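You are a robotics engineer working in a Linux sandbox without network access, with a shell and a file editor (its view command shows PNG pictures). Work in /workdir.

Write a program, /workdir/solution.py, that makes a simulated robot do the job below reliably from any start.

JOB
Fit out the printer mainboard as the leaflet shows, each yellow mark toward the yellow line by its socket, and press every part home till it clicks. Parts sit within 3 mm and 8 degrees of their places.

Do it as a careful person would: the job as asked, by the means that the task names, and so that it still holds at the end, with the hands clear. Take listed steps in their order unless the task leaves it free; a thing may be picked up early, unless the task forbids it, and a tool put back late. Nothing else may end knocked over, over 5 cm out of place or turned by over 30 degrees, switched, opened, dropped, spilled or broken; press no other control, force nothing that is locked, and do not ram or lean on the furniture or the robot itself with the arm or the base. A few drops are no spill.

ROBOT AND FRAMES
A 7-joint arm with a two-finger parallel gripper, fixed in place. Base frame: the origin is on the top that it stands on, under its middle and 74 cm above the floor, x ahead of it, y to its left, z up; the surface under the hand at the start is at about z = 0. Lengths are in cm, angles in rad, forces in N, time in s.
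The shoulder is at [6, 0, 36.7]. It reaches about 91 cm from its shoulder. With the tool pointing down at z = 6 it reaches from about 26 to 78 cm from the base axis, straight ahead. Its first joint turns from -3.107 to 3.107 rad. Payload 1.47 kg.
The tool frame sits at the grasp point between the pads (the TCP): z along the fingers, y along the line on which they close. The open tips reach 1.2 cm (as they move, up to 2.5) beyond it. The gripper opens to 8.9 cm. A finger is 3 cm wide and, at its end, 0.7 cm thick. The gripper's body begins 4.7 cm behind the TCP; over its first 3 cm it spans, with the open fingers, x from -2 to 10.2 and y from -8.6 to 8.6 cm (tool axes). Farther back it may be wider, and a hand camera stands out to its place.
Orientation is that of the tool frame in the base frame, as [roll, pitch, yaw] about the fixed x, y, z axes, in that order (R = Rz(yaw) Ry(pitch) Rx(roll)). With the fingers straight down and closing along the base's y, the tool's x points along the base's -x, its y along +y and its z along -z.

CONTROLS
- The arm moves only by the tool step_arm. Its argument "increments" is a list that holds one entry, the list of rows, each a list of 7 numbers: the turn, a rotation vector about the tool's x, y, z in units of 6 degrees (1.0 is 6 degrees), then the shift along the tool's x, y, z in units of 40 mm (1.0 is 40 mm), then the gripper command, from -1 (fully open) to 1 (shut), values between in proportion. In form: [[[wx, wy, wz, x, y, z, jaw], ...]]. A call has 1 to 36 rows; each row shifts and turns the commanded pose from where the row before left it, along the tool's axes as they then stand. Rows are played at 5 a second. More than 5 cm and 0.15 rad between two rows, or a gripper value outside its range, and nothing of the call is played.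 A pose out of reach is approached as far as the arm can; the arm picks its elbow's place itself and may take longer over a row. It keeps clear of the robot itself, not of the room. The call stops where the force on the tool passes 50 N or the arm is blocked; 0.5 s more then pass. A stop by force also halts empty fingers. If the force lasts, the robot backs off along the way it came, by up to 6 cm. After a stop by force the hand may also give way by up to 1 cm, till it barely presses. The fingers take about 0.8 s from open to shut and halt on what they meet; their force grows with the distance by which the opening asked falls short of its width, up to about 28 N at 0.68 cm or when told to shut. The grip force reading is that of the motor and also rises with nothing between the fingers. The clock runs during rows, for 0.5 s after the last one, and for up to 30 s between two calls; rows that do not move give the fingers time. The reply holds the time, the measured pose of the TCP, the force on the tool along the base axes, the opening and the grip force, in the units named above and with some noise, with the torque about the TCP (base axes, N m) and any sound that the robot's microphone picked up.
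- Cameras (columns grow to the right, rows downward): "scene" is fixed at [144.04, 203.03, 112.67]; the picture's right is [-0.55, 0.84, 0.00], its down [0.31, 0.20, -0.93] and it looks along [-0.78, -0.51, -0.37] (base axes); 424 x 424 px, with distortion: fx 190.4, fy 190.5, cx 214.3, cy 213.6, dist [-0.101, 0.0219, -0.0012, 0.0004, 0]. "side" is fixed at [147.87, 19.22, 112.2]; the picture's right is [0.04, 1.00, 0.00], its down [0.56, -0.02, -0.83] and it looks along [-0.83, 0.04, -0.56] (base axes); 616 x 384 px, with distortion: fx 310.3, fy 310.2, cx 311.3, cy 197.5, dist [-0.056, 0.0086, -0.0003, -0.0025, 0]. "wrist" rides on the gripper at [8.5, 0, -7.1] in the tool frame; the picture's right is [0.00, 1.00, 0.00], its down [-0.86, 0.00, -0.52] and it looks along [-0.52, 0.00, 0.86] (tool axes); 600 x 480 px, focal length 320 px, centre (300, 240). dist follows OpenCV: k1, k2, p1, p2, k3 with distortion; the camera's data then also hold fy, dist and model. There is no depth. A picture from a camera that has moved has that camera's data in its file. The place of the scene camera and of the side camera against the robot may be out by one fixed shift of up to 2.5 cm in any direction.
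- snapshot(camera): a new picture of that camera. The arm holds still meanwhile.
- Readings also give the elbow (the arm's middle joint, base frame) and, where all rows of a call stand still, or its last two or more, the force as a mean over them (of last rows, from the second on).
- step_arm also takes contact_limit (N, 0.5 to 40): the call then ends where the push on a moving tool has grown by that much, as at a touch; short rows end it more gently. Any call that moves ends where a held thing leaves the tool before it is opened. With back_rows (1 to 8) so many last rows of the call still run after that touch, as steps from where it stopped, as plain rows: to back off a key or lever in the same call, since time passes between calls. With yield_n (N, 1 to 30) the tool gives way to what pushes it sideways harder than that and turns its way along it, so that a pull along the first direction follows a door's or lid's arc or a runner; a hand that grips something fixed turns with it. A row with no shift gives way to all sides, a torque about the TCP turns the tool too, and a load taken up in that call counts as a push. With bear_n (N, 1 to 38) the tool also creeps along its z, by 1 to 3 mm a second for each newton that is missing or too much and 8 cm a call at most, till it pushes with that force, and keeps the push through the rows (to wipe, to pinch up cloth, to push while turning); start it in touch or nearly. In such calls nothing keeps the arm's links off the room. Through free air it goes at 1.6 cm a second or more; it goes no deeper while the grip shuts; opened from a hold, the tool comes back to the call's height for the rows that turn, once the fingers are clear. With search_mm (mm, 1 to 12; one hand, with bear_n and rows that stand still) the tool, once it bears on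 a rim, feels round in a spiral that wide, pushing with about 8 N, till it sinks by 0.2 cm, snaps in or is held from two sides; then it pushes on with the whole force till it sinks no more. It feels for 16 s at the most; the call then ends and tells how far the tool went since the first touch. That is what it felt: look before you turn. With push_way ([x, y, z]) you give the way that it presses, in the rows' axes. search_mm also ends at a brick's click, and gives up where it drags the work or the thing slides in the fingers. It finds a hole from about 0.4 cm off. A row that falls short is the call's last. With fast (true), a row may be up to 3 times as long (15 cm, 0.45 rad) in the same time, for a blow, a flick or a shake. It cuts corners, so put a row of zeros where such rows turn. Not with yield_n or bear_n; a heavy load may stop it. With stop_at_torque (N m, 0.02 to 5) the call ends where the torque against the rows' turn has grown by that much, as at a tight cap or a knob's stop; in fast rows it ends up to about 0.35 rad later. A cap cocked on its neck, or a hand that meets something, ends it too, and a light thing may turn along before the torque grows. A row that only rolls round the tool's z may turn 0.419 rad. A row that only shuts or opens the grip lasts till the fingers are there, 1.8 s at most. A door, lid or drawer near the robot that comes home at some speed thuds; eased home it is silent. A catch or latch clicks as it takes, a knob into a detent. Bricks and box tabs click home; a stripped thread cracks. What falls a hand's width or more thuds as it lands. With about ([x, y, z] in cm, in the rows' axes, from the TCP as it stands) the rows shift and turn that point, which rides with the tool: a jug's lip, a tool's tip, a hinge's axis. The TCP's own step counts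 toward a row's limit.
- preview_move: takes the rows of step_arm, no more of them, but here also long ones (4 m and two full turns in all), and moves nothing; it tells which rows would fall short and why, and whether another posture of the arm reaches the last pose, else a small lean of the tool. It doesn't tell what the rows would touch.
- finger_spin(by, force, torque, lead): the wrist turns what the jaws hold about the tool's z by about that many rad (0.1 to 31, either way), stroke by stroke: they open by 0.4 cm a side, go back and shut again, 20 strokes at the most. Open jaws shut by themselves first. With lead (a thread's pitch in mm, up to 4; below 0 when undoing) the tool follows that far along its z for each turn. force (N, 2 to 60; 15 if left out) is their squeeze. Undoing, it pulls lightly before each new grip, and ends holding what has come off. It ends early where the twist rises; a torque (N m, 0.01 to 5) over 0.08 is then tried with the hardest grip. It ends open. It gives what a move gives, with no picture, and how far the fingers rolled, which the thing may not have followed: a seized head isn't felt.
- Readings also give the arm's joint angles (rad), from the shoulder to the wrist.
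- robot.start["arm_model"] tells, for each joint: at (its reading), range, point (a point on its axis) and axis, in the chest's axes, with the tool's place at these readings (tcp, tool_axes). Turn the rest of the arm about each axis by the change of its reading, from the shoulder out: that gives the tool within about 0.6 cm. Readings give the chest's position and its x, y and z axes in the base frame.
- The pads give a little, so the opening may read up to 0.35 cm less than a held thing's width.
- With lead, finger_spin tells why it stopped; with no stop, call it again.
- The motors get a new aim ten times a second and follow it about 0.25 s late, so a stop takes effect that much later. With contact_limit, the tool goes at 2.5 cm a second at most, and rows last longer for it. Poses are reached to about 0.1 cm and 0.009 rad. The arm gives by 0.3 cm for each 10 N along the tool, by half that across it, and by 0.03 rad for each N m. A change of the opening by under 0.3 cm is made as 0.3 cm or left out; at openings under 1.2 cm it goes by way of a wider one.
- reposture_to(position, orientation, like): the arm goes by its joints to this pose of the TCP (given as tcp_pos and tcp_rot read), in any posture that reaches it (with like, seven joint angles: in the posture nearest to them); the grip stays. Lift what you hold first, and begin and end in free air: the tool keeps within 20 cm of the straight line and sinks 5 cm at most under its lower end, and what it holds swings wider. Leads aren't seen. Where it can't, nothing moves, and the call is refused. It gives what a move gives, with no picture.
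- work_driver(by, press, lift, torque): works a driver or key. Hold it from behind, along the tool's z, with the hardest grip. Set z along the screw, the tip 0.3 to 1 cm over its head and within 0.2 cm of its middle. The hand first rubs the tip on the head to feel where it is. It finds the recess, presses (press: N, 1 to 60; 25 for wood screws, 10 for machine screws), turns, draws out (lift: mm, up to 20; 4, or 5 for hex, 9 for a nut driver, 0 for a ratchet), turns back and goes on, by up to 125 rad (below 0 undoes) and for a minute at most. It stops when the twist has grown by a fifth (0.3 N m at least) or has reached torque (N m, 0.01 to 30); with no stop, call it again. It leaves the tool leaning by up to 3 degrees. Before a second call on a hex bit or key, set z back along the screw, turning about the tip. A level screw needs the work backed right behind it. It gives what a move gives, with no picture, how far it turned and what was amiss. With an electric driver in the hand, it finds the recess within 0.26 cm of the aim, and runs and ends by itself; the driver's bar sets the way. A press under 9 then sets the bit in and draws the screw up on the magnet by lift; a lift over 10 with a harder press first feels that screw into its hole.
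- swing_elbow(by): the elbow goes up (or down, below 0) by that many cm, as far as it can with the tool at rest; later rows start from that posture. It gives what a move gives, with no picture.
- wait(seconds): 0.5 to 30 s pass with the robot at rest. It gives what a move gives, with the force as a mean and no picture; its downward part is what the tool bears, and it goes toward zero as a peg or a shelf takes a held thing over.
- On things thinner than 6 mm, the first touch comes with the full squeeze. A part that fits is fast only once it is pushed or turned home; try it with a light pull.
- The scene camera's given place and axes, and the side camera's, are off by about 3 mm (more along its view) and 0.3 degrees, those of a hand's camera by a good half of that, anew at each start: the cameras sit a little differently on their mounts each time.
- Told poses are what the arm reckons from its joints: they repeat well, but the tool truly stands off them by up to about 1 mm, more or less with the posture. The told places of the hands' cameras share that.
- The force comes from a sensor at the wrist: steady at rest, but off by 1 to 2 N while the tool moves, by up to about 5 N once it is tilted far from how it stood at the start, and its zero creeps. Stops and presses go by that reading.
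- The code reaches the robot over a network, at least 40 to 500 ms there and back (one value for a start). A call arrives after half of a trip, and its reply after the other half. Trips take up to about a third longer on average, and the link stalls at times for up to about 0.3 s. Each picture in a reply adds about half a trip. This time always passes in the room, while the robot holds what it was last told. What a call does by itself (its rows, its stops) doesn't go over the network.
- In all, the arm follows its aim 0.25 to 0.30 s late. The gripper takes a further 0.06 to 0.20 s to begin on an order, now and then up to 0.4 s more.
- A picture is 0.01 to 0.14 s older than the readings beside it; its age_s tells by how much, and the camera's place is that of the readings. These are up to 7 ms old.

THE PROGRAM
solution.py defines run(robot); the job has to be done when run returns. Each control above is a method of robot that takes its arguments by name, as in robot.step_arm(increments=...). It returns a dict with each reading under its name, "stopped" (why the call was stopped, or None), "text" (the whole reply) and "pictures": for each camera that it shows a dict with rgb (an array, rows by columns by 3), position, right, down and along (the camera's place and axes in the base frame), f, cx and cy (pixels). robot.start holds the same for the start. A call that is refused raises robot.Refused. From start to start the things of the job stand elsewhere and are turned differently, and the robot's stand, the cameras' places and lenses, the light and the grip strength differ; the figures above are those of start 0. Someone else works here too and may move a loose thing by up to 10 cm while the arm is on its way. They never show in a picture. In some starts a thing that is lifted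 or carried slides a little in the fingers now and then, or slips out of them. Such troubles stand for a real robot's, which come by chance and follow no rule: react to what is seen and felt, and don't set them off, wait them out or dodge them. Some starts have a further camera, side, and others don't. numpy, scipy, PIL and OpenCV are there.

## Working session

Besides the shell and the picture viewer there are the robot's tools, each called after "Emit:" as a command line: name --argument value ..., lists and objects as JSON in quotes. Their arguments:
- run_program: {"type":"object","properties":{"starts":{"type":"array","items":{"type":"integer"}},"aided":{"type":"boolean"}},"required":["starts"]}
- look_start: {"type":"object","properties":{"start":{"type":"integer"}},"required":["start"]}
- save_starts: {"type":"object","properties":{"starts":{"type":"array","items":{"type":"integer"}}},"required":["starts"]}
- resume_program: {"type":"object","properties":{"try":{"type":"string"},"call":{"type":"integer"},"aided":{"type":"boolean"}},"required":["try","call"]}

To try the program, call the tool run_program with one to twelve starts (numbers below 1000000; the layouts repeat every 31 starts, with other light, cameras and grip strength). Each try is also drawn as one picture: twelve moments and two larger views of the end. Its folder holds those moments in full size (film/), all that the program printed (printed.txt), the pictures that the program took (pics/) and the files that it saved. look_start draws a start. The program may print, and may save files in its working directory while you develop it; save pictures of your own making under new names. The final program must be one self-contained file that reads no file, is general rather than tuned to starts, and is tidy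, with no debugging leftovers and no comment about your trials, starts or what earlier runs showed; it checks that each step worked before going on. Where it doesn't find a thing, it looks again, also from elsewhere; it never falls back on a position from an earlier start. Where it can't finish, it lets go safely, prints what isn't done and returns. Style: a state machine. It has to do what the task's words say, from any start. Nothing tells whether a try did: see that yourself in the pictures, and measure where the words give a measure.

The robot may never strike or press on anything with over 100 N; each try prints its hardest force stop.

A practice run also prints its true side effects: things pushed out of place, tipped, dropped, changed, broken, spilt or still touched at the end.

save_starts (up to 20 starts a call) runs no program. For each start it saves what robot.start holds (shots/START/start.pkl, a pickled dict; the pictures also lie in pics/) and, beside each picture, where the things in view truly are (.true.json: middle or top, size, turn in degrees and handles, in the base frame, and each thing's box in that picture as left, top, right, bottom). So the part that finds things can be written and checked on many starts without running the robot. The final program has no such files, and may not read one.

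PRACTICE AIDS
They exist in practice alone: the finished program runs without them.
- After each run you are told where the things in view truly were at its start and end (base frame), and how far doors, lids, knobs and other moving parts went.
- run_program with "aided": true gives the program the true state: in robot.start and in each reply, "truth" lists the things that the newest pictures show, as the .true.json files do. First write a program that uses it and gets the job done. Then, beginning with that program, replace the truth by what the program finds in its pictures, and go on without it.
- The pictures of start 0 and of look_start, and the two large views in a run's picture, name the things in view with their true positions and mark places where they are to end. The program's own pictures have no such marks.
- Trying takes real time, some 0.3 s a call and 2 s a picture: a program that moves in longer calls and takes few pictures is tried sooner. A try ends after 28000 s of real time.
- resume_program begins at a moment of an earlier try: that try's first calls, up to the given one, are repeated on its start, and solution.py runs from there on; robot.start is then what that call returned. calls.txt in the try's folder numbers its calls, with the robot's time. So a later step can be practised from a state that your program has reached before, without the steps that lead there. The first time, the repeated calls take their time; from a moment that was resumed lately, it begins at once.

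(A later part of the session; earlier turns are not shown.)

```bash
cd /workdir && cat src/d_arm.py src/e_plan.py
```

```text
# ---------------------------------------------------------------- the arm

class Blocked(Exception):
    """The arm did not get to where it was sent."""


class NoWay(Blocked):
    """The robot refused a move."""


class Slipped(Exception):
    """The held part has left the fingers."""


class KitMoved(Exception):
    """The kit is no longer where it was last seen."""


def pointing_down(position, yaw):
    """The tool pointing straight down, with its x axis, the camera's side, at that yaw."""
    return level(*position, yaw) @ pose(turn=(np.pi, 0, 0))


class Kinematics:
    """The arm's chain of joints."""

    SPARE = np.array([0.1, 0.1, 0.1, 0.04, 0.1, 0.1, 0.12])

    def __init__(self, start):
        model = start["arm_model"]
        chest = pose(start["chest position"], np.transpose(start["chest axes"]))
        self.zero, self.limits = np.array(model["at"]), np.array(model["range"])
        self.pivots, self.axes = apply(chest, model["point"]), unit(model["axis"] @ chest[:3, :3].T)
        self.tool = chest @ pose(model["tcp"], Rotation.from_matrix(np.transpose(model["tool_axes"])).as_matrix())
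        self.shoulder = self.pivots[1]
        self.limits[1, 0] = -0.7            # keeps the elbow from leaning back to the robot's mast

    def azimuth(self, point):
        return np.arctan2(point[1] - self.shoulder[1], point[0] - self.shoulder[0])

    def inward(self, point):
        return unit((self.shoulder - point) * (1, 1, 0))

    def forward(self, joints):
        """The tool's pose, and the joints' pivots and axes."""
        T, pivots, axes = np.eye(4), [], []
        turns = Rotation.from_rotvec(self.axes * (joints - self.zero)[:, None]).as_matrix()
        for pivot, axis, R in zip(self.pivots, self.axes, turns):
            pivots.append(apply(T, pivot))
            axes.append(T[:3, :3] @ axis)
            T = T @ pose(pivot - R @ pivot, R)
        return T @ self.tool, np.array(pivots), np.array(axes)

    def posture(self, target, near=None):
        """Joint angles, elbow up or near those given, that reach a pose with room to spare; else None."""
        bearing = self.azimuth(apply(target, (0, 0, -20)))
        roll = wrap(bearing - np.arctan2(target[0, 1], -target[1, 1]))
        joints = np.array([bearing, 0, 0, 2.0, 0, 1.14, roll] if near is None else near)
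        ease = np.array([1, 1, 0.3, 1, 1, 1, 1])
        for _ in range(40):
            tool, pivots, axes = self.forward(joints)
            error = np.r_[(target[:3, 3] - tool[:3, 3]) / 30, twist(target @ inverse(tool))[3:]]
            slopes = np.vstack([np.cross(axes, tool[:3, 3] - pivots).T / 30, axes.T])
            if np.linalg.norm(error) < 1e-3:
                joints[6] = wrap(joints[6])
                roomy = ((self.limits[:, 0] + self.SPARE < joints) & (joints < self.limits[:, 1] - self.SPARE)).all()
                return joints if roomy and np.linalg.svd(slopes)[1][-1] > 0.07 else None
            slopes *= ease
            step = ease * (slopes.T @ np.linalg.solve(slopes @ slopes.T + 2e-3 * np.eye(6), error))
            joints += step / max(1, np.abs(step).max() / 0.3)
        return None

    def underside(self, joints):
        """Points under and beside the forearm and the wrist."""
        tool, pivots, _ = self.forward(joints)
        spine = np.vstack([np.linspace(pivots[3], pivots[5], 6), pivots[6] - np.outer((0, 6, 12), tool[:3, 2])])
        ring = [(4.5 * np.cos(a), 4.5 * np.sin(a), -4) for a in circle(8)] + [(0, 0, -6)]
        return (spine[:, None] + ring).reshape(-1, 3)


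class Arm:
    """Moves the robot and keeps its readings. aim is the commanded pose, tool the measured one."""

    def __init__(self, robot):
        self.robot, self.kinematics = robot, Kinematics(robot.start)
        self.jaw, self.held_width = -1.0, None
        self.clicked = self.popped = False      # whether a part was heard going home, or coming out
        self.read(robot.start)
        self.aim = self.tool

    def read(self, reply):
        self.tool = pose(reply["tcp_pos"], Rotation.from_euler("xyz", reply["tcp_rot"]).as_matrix())
        self.joints, self.force = np.array(reply["joint angles"]), np.array(reply["contact_force"])
        self.opening = reply["opening"]
        heard = str(reply.get("heard"))
        self.clicked = (self.clicked or "snap" in heard) and "pop" not in heard
        self.popped |= "pop" in heard

    def call(self, control, target, pressing=False, **arguments):
        """Runs a control that leads to target; tells whether it ran to its end."""
        try:
            reply = control(**arguments)
        except self.robot.Refused as refusal:
            raise NoWay(str(refusal)) from refusal
        self.read(reply)
        lag = twist(inverse(target) @ self.tool)
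        if reply["stopped"] or any("out of reach" in name for name in reply):
            self.aim = self.tool
        elif pressing:
            self.aim = target
        else:
            share = 1 if np.linalg.norm(lag[:3]) > 0.25 else 0.3
            self.aim = target @ pose(share * lag[:3], share * lag[3:])
        if self.held_width and (self.opening < 0.6 * self.held_width or "left" in str(reply["stopped"])):
            self.held_width = None
            raise Slipped
        return not reply["stopped"] and (pressing or np.linalg.norm(lag[:3]) < 0.6)

    def glide(self, *targets, stride=3.0, **options):
        """Goes through poses on straight lines, stride cm a row; tells whether it got there."""
        rows, reached = [], [self.aim]
        for target in targets:
            start = reached[-1]
            shift, turn = np.split(twist(inverse(start) @ target), 2)
            count = int(max(np.linalg.norm(shift) / stride, np.linalg.norm(turn) / 0.14)) + 1
            for share in np.arange(1, count + 1) / count:
                reached.append(start @ pose(share * shift, share * turn))
                step = twist(inverse(reached[-2]) @ reached[-1])
                rows.append([*(step[3:] / np.radians(6)).tolist(), *(step[:3] / 4).tolist(), self.jaw])
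        if len(rows) > 36:
            return (self.call(self.robot.step_arm, reached[36], increments=[rows[:36]], **options)
                    and self.glide(*reached[37:], stride=stride, **options))
        return self.call(self.robot.step_arm, reached[-1], increments=[rows], **options)

    def go(self, *targets, **options):
        if not self.glide(*targets, **options):
            raise Blocked("a move fell short")

    def swing(self, target, joints, halvings=2):
        """Goes to a pose by the joints. Where the robot finds no way, it goes in stages, or row by row."""
        angles = Rotation.from_matrix(target[:3, :3]).as_euler("xyz")
        try:
            if not self.call(self.robot.reposture_to, target, position=target[:3, 3].tolist(),
                             orientation=angles.tolist(), like=joints.tolist()):
                raise Blocked("a swing fell short")
        except NoWay:
            stages = np.linspace(self.joints, joints, 5)
            poses = [self.kinematics.forward(stage)[0] for stage in stages]
            if halvings:
                self.swing(poses[2], stages[2], halvings - 1)
                self.swing(target, joints, halvings - 1)
            else:
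                self.go(*poses[1:-1], target)

    def settle(self):
        self.call(self.robot.wait, self.aim, pressing=True, seconds=0.5)

    def set_opening(self, opening, wait=True):
        self.jaw, self.held_width = float(np.clip(1 - opening / 4.44, -1, 1)), None
        if wait:
            self.call(self.robot.step_arm, self.aim, pressing=True, increments=[[[0.0] * 6 + [self.jaw]]])


# ---------------------------------------------------------------- planning a grasp

class Terrain:
    """How high things stand at each spot of the table."""

    CELL, CORNER, SIZE = 0.1, np.array([-30, -90]), (1900, 1400)
    ROBOT_STAND = Shape([box("black", 0, 4, 27, 34, 0, 10), box("black", -10, 17, 8, 8, 0, 120)])

    def __init__(self, scene):
        self.leaflets = [inverse(T @ inverse(LEANING)) for shape, T in scene if shape is LEAFLET]
        blocks = [apply(T, shape.corners) for shape, T in scene if shape is not LEAFLET] + [self.ROBOT_STAND.corners]
        self.fine = np.zeros(self.SIZE, np.float32)
        for corners in sorted(np.vstack(blocks), key=lambda corners: corners[:, 2].max()):
            hull = cv2.convexHull(((corners[:, :2] - self.CORNER) / self.CELL * 16).astype(np.int32))
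            cv2.fillConvexPoly(self.fine, hull, corners[:, 2].max(), shift=4)
        self.fine = cv2.morphologyEx(self.fine, cv2.MORPH_CLOSE, np.ones((3, 3)))
        self.coarse = cv2.dilate(self.fine, np.ones((21, 21)))

    def height(self, points, coarse=False, berth=0.0):
        """The height under points, or the greatest within 1 cm; berth widens the leaflet."""
        x, y = np.moveaxis(np.rint((points[..., :2] - self.CORNER) / self.CELL).astype(int), -1, 0)
        height = (self.coarse if coarse else self.fine)[y.clip(0, self.SIZE[0] - 1), x.clip(0, self.SIZE[1] - 1)]
        for leaflet in self.leaflets:
            along, behind, _ = np.moveaxis(apply(leaflet, points), -1, 0)
            slope = (behind + coarse + berth) * LEANING[2, 1] / LEANING[1, 1]
            height = np.maximum(height, slope.clip(0, 27) * (np.abs(along) < LEAFLET.high[0] + coarse + berth))
        return height

    def clearance(self, points, coarse=False, berth=0.0):
        """The least height of a set of points over what lies under them."""
        return (points[..., 2] - self.height(points, coarse, berth)).min(-1)


# A finger's outside: across it, out from its pad and back from its tip. Then the hand behind it.
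FINGER = np.vstack([grid(np.linspace(-1.5, 1.5, 9), (0, 0.37, 0.75), [0]),
                    grid((-1.5, 1.5), (0, 0.45, 0.9), (-0.35, -0.7, -1.1)),
                    grid((-1.5, 1.5), (0, 0.6, 1.15), (-1.6, -2.2, -3)),
                    grid(np.linspace(-1, 1, 5), [1.15], [-1.6])])
KNUCKLE = np.vstack([grid((-1, 1), [1], [-4]), grid((-1, 1), [3], [-5.5])])
HAND = np.vstack([grid(np.arange(-2, 10.1, 2), np.arange(-4, 4.1, 2), [-4.7]),
                  grid((-2, 0, 2), (-7, -6, 6, 7), [-4.7]),
                  grid((-4, 4), (-4, -2, 0, 2, 4), (-7.7, -10, -12, -15))])


def both_fingers(points, openings):
    """Points of a finger for both sides in the tool frame, at one opening or several."""
    openings = np.asarray(openings, float)
    shift = np.stack([0 * openings, openings / 2, fingertip(openings)], -1)
    points = points + shift[..., None, :]
    return np.concatenate([points, points * (1, -1, 1)], -2)


# The tool's attitudes in a part's frame: closing along one of its axes, leaning about that axis.
ATTITUDES = np.array([
    (pose(turn=closing) @ pose(turn=(np.pi, 0, 0)) @ pose(turn=(0, lean, 0)))[:3, :3]
    for closing in [(0, 0, yaw) for yaw in circle(4)] + [(side * np.pi / 2, 0, 0) for side in SIDES]
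    for lean in circle(48)])


@lru_cache(None)
def holds(kind, attitude):
    """The ways to hold a part in one attitude: TCP positions along the tool's axes, widths, costs."""
    R = ATTITUDES[attitude]
    points, normals, _, areas = kind.shape.surface
    (x, y, z), facing = (points @ R).T, normals @ R[:, 1]
    areas = areas * (points[:, 2] > -0.01)
    middle = np.multiply(kind.crown, (1, 1, 0.5)) @ R[:, 0]
    tips = np.arange(z.min() + 0.2, z.max() + 0.3, 0.06)[:, None]
    found = []
    for aside in np.arange(-2, 2.1, 0.2):
        off = np.abs(x - middle - aside)
        between, touched = (off < 1.6) & (z < tips + 0.06), (off < 1.4) & (z < tips - 0.08)
        faces = [np.where(between, side * y, -9).max(1, keepdims=True) for side in SIDES]
        area = np.min([(touched & (side * facing > 0.985) & (side * y > face - 0.07)) @ areas
                       for side, face in zip(SIDES, faces)], 0)
        width = (faces[0] + faces[1]).clip(0, 7)
        cost = 0.6 / np.sqrt(area + 1e-6) + 0.15 * abs(aside) + 0.05 * (tips.max() - tips[:, 0])
        found.append(np.column_stack([middle + aside + 0 * tips, (faces[0] - faces[1]) / 2,
                                      tips - fingertip(width), width, cost])[area > 0.1])
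    found = np.vstack(found)
    return found[:, :3], found[:, 3], found[:, 4]


def tilted(kind, angles, most):
    """A part's attitudes when it is tilted by those degrees, about its x axis by most at the most."""
    turns = {(0, angle, 0) for angle in angles}
    if kind.turns <= 2:
        turns |= {turn for a in angles for turn in ((0, -a, 0), (min(a, most), 0, 0), (-min(a, most), 0, 0))}
    return [pose(turn=np.radians(turn)) for turn in sorted(turns)]


@dataclass
class Goal:
    """A pose to bring a part to, in the kit's frame."""
    place: np.ndarray
    what: str               # "socket", "foam" or "flat"
    cost: float = 0.0


@dataclass
class Move:
    """One grasp that takes a part to a goal."""
    goal: Goal
    spin: np.ndarray        # which of its like-looking turns the part is taken to have
    grasp: np.ndarray       # the tool in the part's frame
    width: float
    gaps: tuple             # how much wider the fingers open to take it and to let it go
    fall: float             # how far over the goal it has to be let go
    cost: float
    rough: bool = False     # whether the part may turn as the fingers shut
    retried: bool = False


class Planner:
    """Finds a grasp that the arm reaches, and that has room, both at a part and at its goal."""

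    LEAST_ROOM = {"socket": 0.2, "foam": -0.2, "flat": -0.5}

    def __init__(self, kinematics, terrain, kit, shunned):
        self.kinematics, self.terrain, self.kit, self.shunned = kinematics, terrain, kit, shunned
        self.strains, self.ratings = {}, {}

    def strain(self, tool):
        """How awkward a tool pose, and the way down to it, is for the arm; inf if out of reach."""
        key = (*tool[:3, 3].round(0), *tool[:3, :3].round(2).flat)
        if key not in self.strains:
            self.strains[key] = np.inf
            low = self.kinematics.posture(tool)
            high = None if low is None else self.kinematics.posture(raised(tool, 8))
            if (high is not None and np.abs(high - low).max() < 1
                    and self.terrain.clearance(self.kinematics.underside(low), berth=2) > 1):
                self.strains[key] = 0.02 * low[6] ** 2 + 0.05 * low[4] ** 2 + 0.3 * low[2] ** 2
        return self.strains[key] + sum(1.0 for other in self.shunned if distance(tool, other) < 2
                                       and np.abs(tool[:3, :3] - other[:3, :3]).max() < 0.1)

    def room(self, frame, positions, openings):
        """The hand's clearance for several holds of a part; frame has the tool's axes."""
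        fingers = apply(frame, positions[:, None] + both_fingers(FINGER, openings))
        bulk = np.concatenate([positions[:, None] + both_fingers(KNUCKLE, openings), positions[:, None] + HAND], 1)
        return np.minimum(self.terrain.clearance(fingers), self.terrain.clearance(apply(frame, bulk), True) - 0.6)

    def rate(self, kind, place, attitude, least):
        """For each hold of a part at a place: its cost, the fingers' gap and the hand's clearance."""
        key = kind, place.tobytes(), attitude, least
        if key not in self.ratings:
            frame = self.kit @ place @ pose(turn=ATTITUDES[attitude])
            positions, widths, _ = holds(kind, attitude)
            self.ratings[key] = None
            narrow = self.room(frame, positions, widths + 0.7)
            if (narrow > least).any():
                # The fingers are also tried shut too far, so that they pinch nothing else.
                shut, wide = (self.room(frame, positions, widths + gap) for gap in (-0.4, 1.6))
                room = np.minimum(shut, narrow)
                strain = self.strain(frame @ pose(positions[narrow > least].mean(0)))
                costs = np.where(room > least, strain + 0.3 * (wide <= least) + (0.2 - room).clip(0), np.inf)
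                if np.isfinite(costs).any():
                    self.ratings[key] = costs, np.where(wide > least, 1.0, 0.6), room
        return self.ratings[key]

    def plan(self, kind, place, goals):
        """The cheapest move of a part from its place on the kit to one of the goals, or None."""
        options, best = [], None
        for spin, goal in product([level(0, 0, 0, yaw) for yaw in circle(kind.turns)], goals):
            rises = np.array([T[2, :3] @ ATTITUDES for T in (place @ spin, goal.place)])
            leans = np.arccos(-rises[..., 2].clip(-1, 1))
            costs = goal.cost + (leans ** 2 + 0.3 * leans + rises[..., 1] ** 2).sum(0)
            suits = ((leans < 1.35) & (rises[..., 0] > -0.8) & (np.abs(rises[..., 1]) < 0.7)).all(0)
            suits &= (leans[1] < 0.42) | (goal.what != "socket")
            suits[48:] &= kind.turns <= 2
            options += [(costs[attitude], spin, goal, attitude) for attitude in np.flatnonzero(suits)]
        for cost, spin, goal, attitude in sorted(options, key=lambda option: option[0]):
            if best and cost + 0.5 > best.cost:
                break
            take = self.rate(kind, place @ spin, attitude, 0.04)
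            put = take and self.rate(kind, goal.place, attitude, self.LEAST_ROOM[goal.what])
            if not put:
                continue
            positions, widths, costs = holds(kind, attitude)
            falls = (0.05 - put[2]).clip(0)
            costs = costs + cost + take[0] + put[0] + falls
            k = costs.argmin()
            if costs[k] < (best.cost if best else np.inf):
                grasp = pose(turn=ATTITUDES[attitude]) @ pose(positions[k])
                best = Move(goal, spin, grasp, widths[k], (take[1][k], put[1][k]), falls[k], costs[k])
        return best

    def flat_goals(self, shape, place, attitudes):
        """Poses on the clearest spots of the wood, or where the part lies, if that is clear."""
        spots = np.vstack([place[:3, 3], grid(np.arange(-28.0, 29), np.arange(-7.0, 7), [0])])
        radii = np.arange(0, 5.1, 0.25)
        rings = np.array([[(r * np.cos(a), r * np.sin(a), 0) for a in circle(24)] for r in radii])
        heights = self.terrain.height(apply(self.kit, spots[:, None, None] + rings))
        even = (np.abs(heights - heights[:, :1]) < 0.15).all(2)
        clear = radii[even.cumprod(1).sum(1) - 1]
        goals, chosen = [], []
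        for k in np.argsort(-clear, kind="stable"):
            if clear[k] < shape.radius or len(chosen) == 3:
                break
            if all(np.linalg.norm(spots[k] - other) > 6 for other in chosen):
                chosen.append(spots[k])
                floor = WOOD_TOP if heights[k, 0, 0] > 0.7 else 0.0
                for yaw, attitude in product(circle(12), attitudes):
                    T = level(*spots[k, :2], 0, yaw) @ attitude @ pose(-shape.centre)
                    T = raised(T, floor - apply(T, shape.surface[0])[:, 2].min())
                    goals.append(Goal(T, "flat", 0.1 * (5 - clear[k]) + 0.005 * distance(T, place) + 2 * tilt(T)))
        return goals

    def rescue(self, part):
        """Takes a part out of a tight spot, gripping it any way round, as if it were a box."""
        moves = []
        for yaw in circle(24)[:6]:
            frame = level(*part.place[:3, 3], yaw)
            inside = inverse(frame) @ part.place
            points = apply(inside, part.kind.shape.surface[0])
            low, high = points.min(0), points.max(0)
            inside = pose(-np.r_[(low + high)[:2] / 2, low[2]]) @ inside
            length, width, height = high - low
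            lump = replace(part.kind, shape=Shape([box("mixed", 0, 0, length, width, 0, height)]),
                           crown=(0, 0, height), turns=1)
            place = part.place @ inverse(inside)
            move = self.plan(lump, place, self.flat_goals(lump.shape, place, [np.eye(4)]))
            if move:
                goal = Goal(move.goal.place @ inside, "flat")
                moves.append(replace(move, goal=goal, grasp=inverse(inside) @ move.grasp, rough=True))
        return min(moves, key=lambda move: move.cost, default=None)

    def next_move(self, part):
        """Straight to the socket if it can be done; else stands the part up, or lays it out for that."""
        kind, place = part.kind, part.place
        standing = self.flat_goals(kind.shape, place, tilted(kind, kind.rights, 22)) or [
            Goal(foam @ level(0, 0, 0, yaw), "foam") for foam in part.foams for yaw in circle(2)]
        move = self.plan(kind, place, [Goal(part.socket, "socket")]) or self.plan(kind, place, standing)
        if move:
            return move
        lying = self.flat_goals(kind.shape, place, tilted(kind, kind.lies, 180))
        for _ in range(12):
            move = self.plan(kind, place, lying)
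            if not move or self.plan(kind, move.goal.place, standing):
                break
            lying = [goal for goal in lying if goal is not move.goal]
        return move or self.rescue(part)
```

```bash
cd /workdir && ls runs/020_start15; grep -n -B12 -A6 "passed its limit" runs/020_start15/log.txt | cut -c1-260; cat dev/h_log.py | head -80; cat dev/h_drop.py
```

```text
calls.txt
film
film.png
log.txt
pics
printed.txt
s001_seek_kit.pkl
s002_calibrate.pkl
s003_calibrate.pkl
s004_calibrate.pkl
s005_calibrate.pkl
s006_survey.pkl
s007_survey.pkl
s008_survey.pkl
s009_survey.pkl
s010_survey.pkl
s011_survey.pkl
s012_approach.pkl
s013_locate.pkl
s014_locate.pkl
s015_locate.pkl
s016_locate.pkl
s017_locate.pkl
s018_locate.pkl
s019_locate.pkl
s020_locate.pkl
s021_approach.pkl
s022_align.pkl
s023_approach.pkl
s024_locate.pkl
s025_locate.pkl
s026_locate.pkl
s027_locate.pkl
s028_locate.pkl
s029_locate.pkl
s030_locate.pkl
s031_locate.pkl
s032_locate.pkl
s033_locate.pkl
s034_locate.pkl
s035_locate.pkl
s036_locate.pkl
s037_locate.pkl
s038_locate.pkl
s039_locate.pkl
s040_locate.pkl
s041_locate.pkl
s042_locate.pkl
s043_locate.pkl
s044_approach.pkl
s045_align.pkl
s046_approach.pkl
s047_align.pkl
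s048_approach.pkl
s049_locate.pkl
s050_locate.pkl
s051_locate.pkl
s052_locate.pkl
s053_locate.pkl
s054_locate.pkl
s055_locate.pkl
s056_locate.pkl
s057_approach.pkl
s058_align.pkl
s059_approach.pkl
s060_align.pkl
s061_approach.pkl
s062_locate.pkl
s063_locate.pkl
s064_locate.pkl
s065_locate.pkl
s066_locate.pkl
s067_locate.pkl
s068_locate.pkl
s069_locate.pkl
s070_locate.pkl
s071_locate.pkl
s072_locate.pkl
s073_locate.pkl
s074_approach.pkl
s075_align.pkl
s076_approach.pkl
s077_locate.pkl
s078_locate.pkl
s079_locate.pkl
s080_locate.pkl
s081_locate.pkl
s082_locate.pkl
s083_locate.pkl
s084_locate.pkl
s085_locate.pkl
s086_locate.pkl
s087_locate.pkl
s088_locate.pkl
s089_approach.pkl
s090_align.pkl
s091_approach.pkl
s092_locate.pkl
s093_locate.pkl
s094_locate.pkl
s095_locate.pkl
s096_locate.pkl
s097_locate.pkl
s098_locate.pkl
s099_locate.pkl
s100_approach.pkl
s101_align.pkl
s102_approach.pkl
s103_locate.pkl
s104_locate.pkl
s105_locate.pkl
s106_locate.pkl
s107_locate.pkl
s108_locate.pkl
s109_locate.pkl
s110_locate.pkl
s111_locate.pkl
s112_align.pkl
s113_locate.pkl
s114_locate.pkl
s115_locate.pkl
s116_locate.pkl
s117_approach.pkl
s118_align.pkl
s119_approach.pkl
s120_locate.pkl
s121_locate.pkl
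s122_locate.pkl
s123_locate.pkl
s124_locate.pkl
s125_locate.pkl
s126_locate.pkl
s127_locate.pkl
s128_align.pkl
s129_locate.pkl
s130_locate.pkl
s131_locate.pkl
s132_locate.pkl
s133_locate.pkl
s134_locate.pkl
s135_locate.pkl
s136_locate.pkl
s137_locate.pkl
s138_locate.pkl
s139_locate.pkl
s140_locate.pkl
s141_approach.pkl
s142_locate.pkl
s143_locate.pkl
s144_locate.pkl
s145_locate.pkl
s146_locate.pkl
s147_locate.pkl
s148_locate.pkl
s149_locate.pkl
s150_approach.pkl
s151_align.pkl
s152_approach.pkl
s153_locate.pkl
s154_locate.pkl
s155_locate.pkl
s156_locate.pkl
s157_approach.pkl
s158_locate.pkl
s159_locate.pkl
s160_locate.pkl
s161_locate.pkl
s162_approach.pkl
s163_align.pkl
s164_approach.pkl
s165_locate.pkl
s166_locate.pkl
s167_locate.pkl
s168_locate.pkl
s169_locate.pkl
s170_locate.pkl
s171_locate.pkl
s172_locate.pkl
s173_align.pkl
s174_locate.pkl
s175_locate.pkl
s176_locate.pkl
s177_locate.pkl
s178_approach.pkl
s179_align.pkl
s180_approach.pkl
s181_locate.pkl
s182_locate.pkl
s183_locate.pkl
s184_locate.pkl
s185_locate.pkl
s186_locate.pkl
s187_locate.pkl
s188_locate.pkl
s189_align.pkl
s190_locate.pkl
s191_locate.pkl
s192_locate.pkl
s193_locate.pkl
s194_approach.pkl
s195_align.pkl
s196_approach.pkl
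s197_locate.pkl
s198_locate.pkl
s199_locate.pkl
s200_locate.pkl
s201_align.pkl
s202_review.pkl
s203_review.pkl
solution.py
1921-> approach (11, 'screen module') cpu353
1922-  plan socket [0.99 -4.72 3.39] close [1 0 0] tip [-0.00 -0.20 0.46] lean -4 0 w 4.94 [1.00 1.00] fall 0.00 cost 0.94
1923-   #1223 repo t1960 [13.23 -7.81 13.03] F [0.7, -0.1, -0.2] o 6.96 j -0.8 -0.3 0.0 3.0 -0.1 0.5 -0.6  
1924-   #1224 step t1961 [13.24 -7.82 13.02] F [0.6, 0.1, 0.0] o 5.97 j -0.8 -0.3 0.0 3.0 -0.1 0.5 -0.6  
1925-   #1225 wait t1962 [13.24 -7.82 13.02] F [0.5, -0.1, -0.2] o 5.97 j -0.8 -0.3 0.0 3.0 -0.1 0.5 -0.6  
1926-   #1226 snap 157
1927-   kit d [0.11 -0.03 -0.10] b [0.05 0.02 0.01 -0.24]
1928-  sight e0.95 c0.82 g10.6 d [0.05 -0.05 0.00 0.00 -0.00 0.00] at [13.30 -7.77 1.97 -0.07 -0.05 1.52]
1929-> grip (11, 'screen module') cpu354
1930-   #1227 step t1964 [13.26 -7.67 7.26] F [0.7, -0.6, -0.4] o 5.97 j -0.8 0.0 0.0 3.0 -0.3 0.2 -0.4  
1931-   #1228 step t1966 [13.25 -7.70 5.16] F [1.1, -0.3, 2.1] o 6.01 j -0.7 0.2 -0.1 3.0 -0.5 0.1 -0.3  
1932-   #1229 step t1967 [13.20 -7.68 5.11] F [0.7, -0.9, 6.6] o 6.04 j -0.7 0.2 -0.2 3.0 -0.5 0.1 -0.3  
1933:   #1230 step t1968 [13.32 -7.76 4.98] F [0.9, -0.7, 0.8] o 0.0 j -0.7 0.2 -0.1 3.0 -0.5 0.1 -0.3 stopped in row 1: the force on the tool passed its limit at 243 N (the readings are from after the stop); the commanded pose is now the measured one {'stoppe
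1934-   #1231 step t1970 [13.41 -7.79 5.03] F [0.5, -0.1, -0.4] o 0.99 j -0.7 0.2 -0.2 3.0 -0.5 0.1 -0.3  
1935-> locate (11, 'screen module') cpu354
1936-   #1232 step t1971 [13.34 -7.89 13.04] F [0.2, -0.2, -0.3] o 7.0 j -0.8 -0.3 0.0 3.0 -0.1 0.5 -0.6  
1937-   #1233 repo t1972 [10.74 -5.26 25.44] F [0.5, -0.1, -0.4] o 7.0 j -0.8 -0.5 -0.0 2.7 -0.0 1.1 0.0  
1938-   #1234 wait t1973 [10.73 -5.25 25.43] F [0.6, -0.1, -0.3] o 7.0 j -0.8 -0.5 -0.0 2.7 -0.0 1.1 0.0  
1939-   #1235 snap 158

# ======== dev harness
import pickle,time,traceback,sys,os
LOG=None; JOB=None; NS=[0]; LAST=[0]
def log(*a): print(*a,file=LOG,flush=True)
def f2(v): return '['+' '.join('%.2f'%x for x in np.ravel(v))+']'
class Spy:
    def __init__(s,r): s.r=r; s.start=r.start; s.Refused=r.Refused; s.last=r.start; s.n=0
    def __getattr__(s,name):
        def call(**kw):
            s.n+=1
            try: d=getattr(s.r,name)(**kw)
            except s.r.Refused as e: log('   REFUSED',name,e); raise
            if name=='snapshot':
                J=JOB; NS[0]+=1
                e=dict(pictures=d['pictures'],truth=d.get('truth'),state={k:v for k,v in s.last.items() if k not in('pictures','truth')},kit=J.kit,leaflet=J.leaflet,board=J.board,mount=J.mount,gains=J.gains,held=J.held,part=J.parts.index(J.part) if J.part else None,places=[p.place for p in J.parts],foams=[p.foams for p in J.parts],goal=J.move and (J.move.goal.place,J.move.goal.what),st=J.st)
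                pickle.dump(e,open(f's{NS[0]:03}_{J.st}.pkl','wb')); log(f'   #{s.n} snap',NS[0]); s.truth=d.get('truth')
            elif 'tcp_pos' in d:
                s.last=d; p=d['tcp_pos'] if JOB.kit is None else apply(inverse(JOB.kit),d['tcp_pos'])
                log(f'   #{s.n}',name[:4],'t%.0f'%d['clock'],f2(p),'F',d['contact_force'],'o',d['opening'],'j',' '.join('%.1f'%x for x in d['joint angles']),d['stopped'] or '',{k:v for k,v in d.items() if k not in s.start and not k.startswith(('joints allow','stops so','mean force'))} or '')
            return d
        return call
def _wrap():
    g=globals()
    names=list(Job.__dict__); names=names[names.index('seek_kit'):]
    for n in names:
        if n in('in_socket','lodged') or not callable(getattr(Job,n)) or n.startswith('_'): continue
        def w(self,*a,_f=getattr(Job,n),_n=n):
            self.st=_n; log('>',_n,self.part and (self.parts.index(self.part),self.part.kind.name),'cpu%.0f'%time.process_time())
            try: r=_f(self,*a)
            except (Blocked,Slipped,KitMoved) as e: log('!!',repr(e)); raise
            if _n=='calibrate': log('  mount',twist(self.mount).round(4),'gains',f2(self.gains))
            if _n=='locate' and r and self.robot.truth:
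                P=self.kit@self.part.place; c=apply(P,self.part.kind.shape.centre); t=min((t for t in self.robot.truth if 'centre' in t),key=lambda t:np.linalg.norm(t['centre']-c))
                log('  found tilt %.0f true %s err %.1f'%(np.degrees(tilt(P)),t.get('tilt'),np.linalg.norm(t['centre']-c)),t['name'])
            if _n=='survey': log('  leaflet',None if self.leaflet is None else f2((inverse(self.kit)@self.leaflet)[:3,3])); log('  wheel',self.parts[10].place is not None and f2(self.parts[10].place[:3,3])); log('  missing',[p.kind.name for p in self.parts if p.place is None])
            return r
        setattr(Job,n,w)
    def sg(shape,guess,views,*a,_f=sight):
        s=_f(shape,guess,views,*a); LAST[0]=s
        if sys._getframe(1).f_code.co_qualname.startswith('Job'): log('  sight e%.2f c%.2f g%.1f'%(s.edges,s.colours,s.gain),'d',f2(twist(inverse(guess)@s.place)),'at',f2(twist(inverse(JOB.kit)@s.place)))
        return s
    g['sight']=sg
    def fl(shape,point,views,*a,_f=find_loose):
        s=_f(shape,point,views,*a); log('  loose n%d e%.2f c%.2f g%.1f'%(len(views),s.edges,s.colours,s.gain),f2(apply(inverse(JOB.kit)@s.place,shape.centre)),'z',f2((inverse(JOB.kit)@s.place)[:3,2]),'x',f2((inverse(JOB.kit)@s.place)[:3,0])); return s
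    g['find_loose']=fl
    def lk(self,_f=Job.look):
        k=self.kit; b=k@self.board; v=_f(self); log('   kit d',f2((twist(inverse(k)@self.kit)*[1,1,1,57,57,57])[[0,1,5]]),'b',f2((twist(inverse(b)@self.kit@self.board)*[1,1,1,57,57,57])[[0,1,2,5]]))
        if self.arm.held_width and self.robot.truth:
            c=apply(v.tool@self.held,self.part.kind.shape.centre); t=min((t for t in self.robot.truth if 'centre' in t),key=lambda t:np.linalg.norm(t['centre']-c))
            log('  true',f2(v.tool[:3,:3].T@(t['centre']-c)),'tilt',t.get('tilt'))
        return v
    Job.look=lk
    def nm(self,part,_f=Planner.next_move):
        m=_f(self,part)
        if m:
            a,b=part.place@m.spin@m.grasp,m.goal.place@m.grasp
            log('  plan',m.goal.what+'ROUGH'*m.rough,f2(m.goal.place[:3,3]),'close',m.grasp[:3,1].round().astype(int),'tip',f2(apply(m.grasp,(0,0,fingertip(m.width)))),'lean %.0f %.0f w %.2f'%(*np.degrees(np.arcsin([a[2,0],b[2,0]])),m.width),f2(m.gaps),'fall %.2f cost %.2f'%(m.fall,m.cost))
        else: log('!! no plan')
        return m
    Planner.next_move=nm
    def ps(self,target,*a,_f=Job.push,**k):
        r=_f(self,target,*a,**k); log('  push',('' if r else 'RIM')+'%.2f'%(self.arm.tool-target)[2,3],'click',self.arm.clicked,'F',f2(self.arm.force),'off',f2((inverse(target)@self.arm.tool)[:3,3])); return r
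    Job.push=ps
    def sh(self,view,_f=Job.sight_held):
        o=self.held; h=view.tool@o; _f(self,view); log('  held','%.2f'%(LAST[0].place-h)[2,3],'e%.1f'%LAST[0].edges,'' if o is self.held else 'SLID')
    Job.sight_held=sh
def hook(job): pass
def run(robot):
    global LOG,JOB
    LOG=open('log.txt','w'); _wrap(); JOB=Job(Spy(robot)); hook(JOB)
    try: JOB.run()
    except Exception: log(traceback.format_exc()); print(traceback.format_exc()[-400:])

def hook(job):
    rng=np.random.default_rng(int(job.robot.start['pictures']['wrist']['rgb'].sum())); done=set(); arm=job.arm; go=arm.go
    def go2(*ts,**k):
        if job.st=='carry' and len(ts)>3 and job.part not in done and job.move.goal.what=='socket':
            done.add(job.part); n=int(rng.integers(1,len(ts))); go(*ts[:n]); arm.set_opening(arm.opening+1.5,wait=False); go(*ts[n:n+3]); raise Slipped
        go(*ts,**k)
    arm.go=go2
    for i in (2,4): done.add(job.parts[i])
    for n in('judge','locate'):
        def w(_f=getattr(job,n)):
            r=_f()
            if r is None: log('!! GIVEUP'); job.part.home=True; job.reviewed=True; return job.next_part
            return r
        setattr(job,n,w)
    job.PICKS=8
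```

```bash
cd /workdir && sed -n 1885,1975p runs/020_start15/log.txt | cut -c1-200; cat dev/lib.py; cat src/a_head.py
```

```text
   #1200 step t1926 [19.04 -5.40 4.33] F [0.5, 0.0, -0.1] o 6.37 j -1.1 0.2 0.1 3.0 0.6 0.1 0.1  
   #1201 step t1928 [19.04 -5.40 4.35] F [0.5, -0.1, 0.2] o 5.41 j -1.1 0.2 0.1 3.0 0.6 0.1 0.1  
> lift (11, 'screen module') cpu348
   #1202 step t1929 [19.07 -5.43 5.04] F [0.4, -0.1, -0.4] o 5.41 j -1.0 0.2 0.1 3.0 0.5 0.1 0.1  
   #1203 step t1931 [19.07 -5.50 8.46] F [0.1, 0.1, -0.7] o 5.41 j -1.0 -0.1 -0.1 3.0 0.2 0.3 0.3  
> carry (11, 'screen module') cpu348
   #1204 step t1932 [16.40 -5.32 8.51] F [0.1, -0.1, -0.1] o 5.41 j -0.9 -0.0 -0.0 3.0 0.3 0.3 0.4  
   #1205 step t1933 [8.66 -4.82 8.49] F [0.2, 0.1, -0.2] o 6.86 j -0.8 0.1 0.0 2.8 0.3 0.3 0.6  
!! Slipped()
> after_slip (11, 'screen module') cpu348
   #1206 step t1934 [8.68 -4.82 8.48] F [0.3, -0.2, -0.1] o 6.37 j -0.8 0.1 0.0 2.8 0.3 0.3 0.6  
> locate (11, 'screen module') cpu348
   #1207 step t1935 [8.74 -4.90 13.02] F [0.5, -0.1, -0.3] o 6.96 j -0.8 -0.1 0.0 2.8 0.2 0.5 0.6  
   #1208 repo t1936 [8.57 -4.77 26.27] F [0.4, -0.1, -0.2] o 6.96 j -0.7 -0.6 -0.0 2.7 -0.0 1.0 0.0  
   #1209 wait t1937 [8.57 -4.76 26.24] F [0.3, -0.3, -0.1] o 6.96 j -0.7 -0.6 -0.0 2.7 -0.0 1.0 0.0  
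   #1210 snap 153
   kit d [0.08 0.01 -0.22] b [0.10 0.04 0.01 0.03]
  loose n1 e0.90 c0.78 g9.5 [12.82 -7.47 2.75] z [-0.09 0.42 0.90] x [0.20 0.89 -0.40]
   #1211 repo t1942 [12.60 -7.56 12.99] F [0.6, -0.3, -0.2] o 6.96 j -0.8 -0.3 0.0 3.1 0.0 0.4 2.1  
   #1212 step t1942 [12.58 -7.57 12.79] F [0.4, -0.5, 0.0] o 6.96 j -0.8 -0.3 0.0 3.1 0.0 0.4 2.1  
   #1213 wait t1943 [12.58 -7.57 12.78] F [0.5, -0.3, -0.2] o 6.96 j -0.8 -0.3 0.0 3.1 0.0 0.4 2.1  
   #1214 snap 154
   kit d [0.10 -0.06 0.25] b [-0.14 -0.06 -0.00 0.09]
   #1215 repo t1947 [12.84 -7.62 13.00] F [0.5, -0.1, -0.2] o 6.96 j -0.8 -0.3 -0.0 3.1 -0.0 0.4 0.0  
   #1216 step t1948 [12.84 -7.63 12.77] F [0.4, -0.2, 0.0] o 6.96 j -0.8 -0.3 -0.0 3.1 -0.0 0.4 0.0  
   #1217 wait t1949 [12.83 -7.62 12.78] F [0.5, 0.0, -0.1] o 6.96 j -0.8 -0.3 -0.0 3.1 -0.0 0.4 0.0  
   #1218 snap 155
   kit d [-0.21 0.05 -0.10] b [0.05 0.02 -0.00 -0.02]
   #1219 repo t1952 [12.96 -7.25 12.99] F [0.4, 0.0, -0.3] o 6.96 j -0.8 -0.3 -0.0 3.1 -0.0 0.4 -2.1  
   #1220 step t1953 [12.95 -7.24 12.79] F [0.3, -0.2, -0.2] o 6.96 j -0.8 -0.3 -0.0 3.1 -0.0 0.4 -2.1  
   #1221 wait t1954 [12.96 -7.25 12.79] F [0.4, -0.2, -0.2] o 6.96 j -0.8 -0.3 -0.0 3.1 -0.0 0.4 -2.1  
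   #1222 snap 156
   kit d [-0.09 0.02 -0.00] b [-0.02 -0.02 0.01 0.19]
  loose n3 e0.87 c0.73 g25.9 [13.24 -7.82 2.12] z [-0.08 0.01 1.00] x [0.06 1.00 -0.01]
  found tilt 4 true 0 err 0.1 screen module
> judge (11, 'screen module') cpu353
> approach (11, 'screen module') cpu353
  plan socket [0.99 -4.72 3.39] close [1 0 0] tip [-0.00 -0.20 0.46] lean -4 0 w 4.94 [1.00 1.00] fall 0.00 cost 0.94
   #1223 repo t1960 [13.23 -7.81 13.03] F [0.7, -0.1, -0.2] o 6.96 j -0.8 -0.3 0.0 3.0 -0.1 0.5 -0.6  
   #1224 step t1961 [13.24 -7.82 13.02] F [0.6, 0.1, 0.0] o 5.97 j -0.8 -0.3 0.0 3.0 -0.1 0.5 -0.6  
   #1225 wait t1962 [13.24 -7.82 13.02] F [0.5, -0.1, -0.2] o 5.97 j -0.8 -0.3 0.0 3.0 -0.1 0.5 -0.6  
   #1226 snap 157
   kit d [0.11 -0.03 -0.10] b [0.05 0.02 0.01 -0.24]
  sight e0.95 c0.82 g10.6 d [0.05 -0.05 0.00 0.00 -0.00 0.00] at [13.30 -7.77 1.97 -0.07 -0.05 1.52]
> grip (11, 'screen module') cpu354
   #1227 step t1964 [13.26 -7.67 7.26] F [0.7, -0.6, -0.4] o 5.97 j -0.8 0.0 0.0 3.0 -0.3 0.2 -0.4  
   #1228 step t1966 [13.25 -7.70 5.16] F [1.1, -0.3, 2.1] o 6.01 j -0.7 0.2 -0.1 3.0 -0.5 0.1 -0.3  
   #1229 step t1967 [13.20 -7.68 5.11] F [0.7, -0.9, 6.6] o 6.04 j -0.7 0.2 -0.2 3.0 -0.5 0.1 -0.3  
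   #1230 step t1968 [13.32 -7.76 4.98] F [0.9, -0.7, 0.8] o 0.0 j -0.7 0.2 -0.1 3.0 -0.5 0.1 -0.3 stopped in row 1: the force on the tool passed its limit at 243 N (the readings are from after the sto
   #1231 step t1970 [13.41 -7.79 5.03] F [0.5, -0.1, -0.4] o 0.99 j -0.7 0.2 -0.2 3.0 -0.5 0.1 -0.3  
> locate (11, 'screen module') cpu354
   #1232 step t1971 [13.34 -7.89 13.04] F [0.2, -0.2, -0.3] o 7.0 j -0.8 -0.3 0.0 3.0 -0.1 0.5 -0.6  
   #1233 repo t1972 [10.74 -5.26 25.44] F [0.5, -0.1, -0.4] o 7.0 j -0.8 -0.5 -0.0 2.7 -0.0 1.1 0.0  
   #1234 wait t1973 [10.73 -5.25 25.43] F [0.6, -0.1, -0.3] o 7.0 j -0.8 -0.5 -0.0 2.7 -0.0 1.1 0.0  
   #1235 snap 158
   kit d [0.12 0.05 -0.00] b [0.09 0.05 -0.01 -0.03]
  loose n1 e0.98 c0.82 g10.1 [13.45 -4.08 1.70] z [0.00 -0.00 1.00] x [-0.52 0.85 0.00]
  loose n1 e0.02 c0.78 g11.0 [26.88 -12.90 12.04] z [-0.91 -0.12 0.39] x [0.41 -0.17 0.90]
   #1236 repo t1978 [13.51 -3.87 12.93] F [0.3, -0.1, 0.0] o 7.0 j -0.8 -0.2 -0.1 3.0 -0.0 0.4 -2.1  
   #1237 step t1979 [13.56 -3.82 11.73] F [0.5, -0.2, 0.0] o 7.0 j -0.8 -0.2 -0.1 3.0 -0.0 0.3 -2.1  
   #1238 wait t1980 [13.54 -3.83 11.75] F [0.4, -0.2, -0.1] o 7.0 j -0.8 -0.2 -0.1 3.0 -0.0 0.3 -2.1  
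   #1239 snap 159
   kit d [-0.13 0.02 0.02] b [-0.08 0.01 0.01 0.14]
   #1240 step t1982 [13.63 -3.85 13.07] F [0.6, -0.1, -0.2] o 7.0 j -0.8 -0.2 -0.1 3.0 -0.0 0.4 -2.1  
   #1241 repo t1985 [13.76 -4.34 13.02] F [0.6, -0.1, -0.3] o 7.0 j -0.9 -0.2 -0.0 3.0 0.0 0.4 -0.0  
   #1242 step t1986 [13.77 -4.28 11.68] F [0.6, -0.3, -0.1] o 7.0 j -0.9 -0.2 -0.0 3.0 0.0 0.3 -0.0  
   #1243 wait t1987 [13.77 -4.28 11.69] F [0.5, -0.3, 0.0] o 7.0 j -0.9 -0.2 -0.0 3.0 0.0 0.3 -0.0  
   #1244 snap 160
   kit d [-0.03 0.05 0.15] b [-0.01 0.01 -0.03 -0.02]
   #1245 step t1988 [13.76 -4.33 12.95] F [0.5, -0.1, -0.4] o 7.0 j -0.9 -0.2 -0.0 3.0 0.0 0.4 -0.0  
   #1246 repo t1991 [13.33 -4.25 12.95] F [0.5, 0.0, -0.3] o 7.0 j -0.9 -0.2 0.1 3.0 0.0 0.4 2.1  
   #1247 step t1992 [13.35 -4.24 11.70] F [0.4, -0.1, -0.1] o 7.0 j -0.9 -0.2 0.1 3.0 0.0 0.3 2.1  
   #1248 wait t1993 [13.35 -4.24 11.72] F [0.5, -0.3, -0.2] o 7.0 j -0.9 -0.2 0.1 3.0 0.0 0.3 2.1  
   #1249 snap 161
   kit d [0.08 -0.07 0.15] b [-0.09 -0.03 0.02 0.07]
  loose n3 e0.88 c0.85 g33.9 [13.22 -3.99 2.27] z [0.03 -0.09 1.00] x [-0.53 0.85 0.09]
  found tilt 5 true 5 err 0.2 screen module
> judge (11, 'screen module') cpu359
> approach (11, 'screen module') cpu359
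  plan socket [0.79 -4.69 3.40] close [1 0 0] tip [-0.00 -0.00 0.52] lean -1 0 w 4.94 [1.00 1.00] fall 0.00 cost 0.91
   #1250 step t1998 [13.29 -4.23 13.06] F [0.6, -0.2, -0.3] o 7.0 j -0.9 -0.2 0.1 3.0 0.0 0.4 2.1  
   #1251 repo t2002 [13.28 -4.26 13.04] F [0.4, -0.4, -0.2] o 7.0 j -0.8 -0.3 -0.1 3.1 -0.2 0.3 -1.3  
   #1252 step t2003 [13.28 -4.26 13.03] F [0.5, -0.1, -0.1] o 6.01 j -0.8 -0.3 -0.1 3.1 -0.2 0.3 -1.3  
   #1253 wait t2004 [13.28 -4.26 13.04] F [0.3, -0.1, -0.1] o 6.01 j -0.8 -0.3 -0.1 3.1 -0.2 0.3 -1.3  
   #1254 snap 162
   kit d [-0.03 -0.03 -0.14] b [0.05 0.01 0.02 -0.09]
  sight e0.88 c0.84 g11.6 d [0.02 -0.07 -0.00 0.00 -0.00 0.00] at [13.26 -3.93 2.12 0.08 -0.08 2.13]
> grip (11, 'screen module') cpu360
   #1255 step t2006 [13.42 -4.38 7.45] F [0.4, -0.3, -0.3] o 6.01 j -1.2 0.1 0.1 2.9 -1.2 0.0 -0.5  
   #1256 step t2008 [13.37 -4.18 5.32] F [0.3, -0.3, -0.1] o 6.01 j -1.1 0.3 -0.0 2.8 -1.7 0.0 0.0  
   #1257 step t2010 [13.32 -4.21 5.06] F [0.5, -0.1, -0.2] o 6.01 j -1.1 0.3 0.0 2.8 -1.8 0.0 0.1  
import sys,pickle,time,glob,os
_src=''.join(open(f).read() for f in sorted(glob.glob('/workdir/src/[a-y]_*.py')))
open('/tmp/sol.py','w').write(_src); sys.path.insert(0,'/tmp')
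from sol import *
import sol
np.set_printoptions(suppress=True,precision=3,linewidth=200)
NAMES={'plug-in relay':0,'stepper driver':1,'teal radio module':2,'purple processor module':3,'blue fuse':4,'red fuse':5,'menu wheel':6,'screen module':7,'green terminal plug':8}
def tool(s): return pose(s['tcp_pos'],Rotation.from_euler('xyz',s['tcp_rot']).as_matrix())
def load(f,mount=None):
    d=pickle.load(open(f,'rb')); s=d.get('state',d)
    T=tool(s); pic=d['pictures']['wrist']; r=[x for x in OLD if x in f]
    if r:
        dd,e=OLD[r[0]]; C=camera_pose(pic); T=pose(C[:3,3]-dd,pose(turn=-np.radians(e))[:3,:3]@C[:3,:3])@inverse(NOM); mount=NOM@mount
    v=View(pic,T,NOM if mount is None else mount,s['opening']); v.d=d; v.s=s; v.name=f; return v
_a=0.5431
NOM=pose((8.51,0,-7.05),np.array([[0,1,0],[-np.cos(_a),0,-np.sin(_a)],[-np.sin(_a),0,np.cos(_a)]]).T)
OLD={'010_start31':([-0.056,-0.028,-0.02],[-0.061,0.156,0.069]),'010_start36':([-0.089,0.029,-0.023],[0.042,0.071,-0.086]),'010_start59':([0.055,-0.053,-0.006],[0.102,0.012,-0.015])}
RGB=np.array([cv2.cvtColor(np.float32([[[h,(a+b)/2*(p<180),min(1,(c+d)/2)]]]),cv2.COLOR_HSV2RGB)[0,0]*255 for h,p,a,b,c,d in PAINTS.values()])
def draw(v,items,s=2,gamma=1):
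    im=cv2.resize((255*(v.rgb[:,:,::-1].clip(0,255)/255)**gamma).astype(np.uint8),None,fx=s,fy=s,interpolation=cv2.INTER_CUBIC)
    for sh,T in items:
        for p in v.project(apply(inverse(v.camera)@T,v.outline(sh,T)[0]))[0]:
            cv2.circle(im,tuple(((p+.5)*s).astype(int).tolist()),1,(255,255,0),-1)
    return im
def crop(v,sh,T,n=200,items=None):
    c,d=v.project(apply(inverse(v.camera)@T,sh.centre)); r=(sh.radius+.5)*v.focal/d; s=n/2/r
    M=np.array([[s,0,n/2-s*c[0]],[0,s,n/2-s*c[1]]])
    im=cv2.warpAffine(v.rgb[:,:,::-1].clip(0,255).astype(np.uint8),M,(n,n),flags=cv2.INTER_CUBIC)
    for sh,T in items or [(sh,T)]:
        for p in v.project(apply(inverse(v.camera)@T,v.outline(sh,T)[0]))[0]:
            cv2.circle(im,tuple((M@np.r_[p,1]).round().astype(int).tolist()),1,(255,255,0),-1)
    return im
def label(im,t):
    im=np.ascontiguousarray(im); cv2.putText(im,t,(2,12),0,.42,(0,0,0),3); cv2.putText(im,t,(2,12),0,.42,(255,255,255),1); return im
def tile(ims,cols,out='/tmp/m.png'):
    ims=list(ims)
    while len(ims)%cols: ims.append(ims[0]*0)
    cv2.imwrite(out,np.vstack([np.hstack(ims[i:i+cols]) for i in range(0,len(ims),cols)]))
RESTS=[(0,-21.8,8.5,0),(1,16,8.5,0),(1,21.8,8.5,0),(1,27.6,8.5,90),(1,21.8,1.5,-90),(1,27.6,1.5,0),(2,16,1.5,0),(3,-16,5.5,90),(4,-21.8,1.5,90),(5,-21.8,-5.5,0),(7,19,-5.5,0),(8,-27.6,8.5,0),(8,-27.6,1.5,90),(8,-27.6,-5.5,0)]
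def true_kit(start):
    import json
    for f in glob.glob(f'/workdir/shots/{start%31}/pics/*.true.json'):
        d=json.load(open(f)); d=d if isinstance(d,list) else d.get('things',d)
        for t in d:
            if t['name']=='screen module': return level(*t['centre'][:2],0,np.radians(t['yaw']))@pose((-19,5.5,0))
            if t['name']=='plug-in relay': return level(*t['centre'][:2],0,np.radians(t['yaw']))@pose((21.8,-8.5,0))
if os.path.exists('/tmp/m.png'): os.remove('/tmp/m.png')
def reload(f,look=True):
    """a harness snapshot as the job saw it"""
    d=pickle.load(open(f,'rb')); v=load(f,d['mount']); v.rgb*=d['gains']
    kinds=[k for k in KINDS for _ in k.sockets]; v.kind=kinds[d['part']] if d['part'] is not None else None
    def things(B): return [(foam_shape(k),B@F[0]) for k,F in zip(kinds,d['foams']) if F]+[(k.shape,B@P) for i,(k,P) in enumerate(zip(kinds,d['places'])) if P is not None and i!=d['part']]
    B=d['kit']; M=B@d.get('board',np.eye(4)); rest=[(TRAY,B)]+things(B)+([(LEAFLET,d['leaflet'])] if d.get('leaflet') is not None else []); v.balance(rest+[(MAINBOARD,M)]); v.expect(rest)
    if look and len(v.outline(MAINBOARD,M)[0])>25: M,v.edges=fit(MAINBOARD,level(*M[:2,3],0,heading(M)),[v],(0.2,0.2,0.04,0.001,0.001,0.01),(14,8,4,2))
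    v.expect(rest+[(MAINBOARD,M)]); v.kit=B; v.board=M; return v
"""Fits out the printer mainboard: each part is found, gripped, set into its socket and pressed home.

Lengths are in cm, angles in rad, forces in N. A pose is a 4 x 4 matrix. The kit's frame lies on
the table under the middle of the mainboard's bay, x along the tray and y toward the driver sockets.
A part's frame lies in the face that rests on its socket, turned as the kit's once it is fitted.
"""
from dataclasses import dataclass, field, replace
from functools import cached_property, lru_cache
from itertools import product

import cv2
import numpy as np
from scipy.spatial.transform import Rotation

UP = np.array([0.0, 0.0, 1.0])
SIDES = (1, -1)


# ---------------------------------------------------------------- geometry

def pose(position=(0, 0, 0), turn=(0, 0, 0)):
    """A pose from a position and a rotation vector or matrix."""
    T = np.eye(4)
    T[:3, :3] = turn if np.ndim(turn) == 2 else Rotation.from_rotvec(np.array(turn)).as_matrix()
    T[:3, 3] = position
    return T


def level(x, y, z, yaw=0.0):
    return pose((x, y, z), (0, 0, yaw))


def inverse(T):
    return pose(-T[:3, :3].T @ T[:3, 3], T[:3, :3].T)


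def apply(T, points):
    return np.asarray(points) @ T[:3, :3].T + T[:3, 3]


def raised(T, height):
    return pose(T[:3, 3] + height * UP, T[:3, :3])


def twist(T):
    """A pose's position and rotation vector, as six numbers."""
    return np.r_[T[:3, 3], Rotation.from_matrix(T[:3, :3]).as_rotvec()]


def heading(T):
    return np.arctan2(T[1, 0], T[0, 0])


def tilt(T):
    """The angle between a frame's z axis and the upright."""
    return np.arccos(np.clip(T[2, 2], -1, 1))


def distance(A, B):
    return np.linalg.norm(A[:3, 3] - B[:3, 3])


def unit(v):
    return v / np.maximum(np.linalg.norm(v, axis=-1, keepdims=True), 1e-9)


def wrap(angle):
    return (angle + np.pi) % (2 * np.pi) - np.pi


def circle(count):
    return np.arange(count) * 2 * np.pi / count


def grid(*ticks):
    return np.stack(np.meshgrid(*ticks, indexing="ij"), -1).reshape(-1, len(ticks))


def cells(count):
    """The middles of about that many equal cells between -1 and 1."""
    count = max(1, round(count))
    return (np.arange(count) + 0.5) / count * 2 - 1
```

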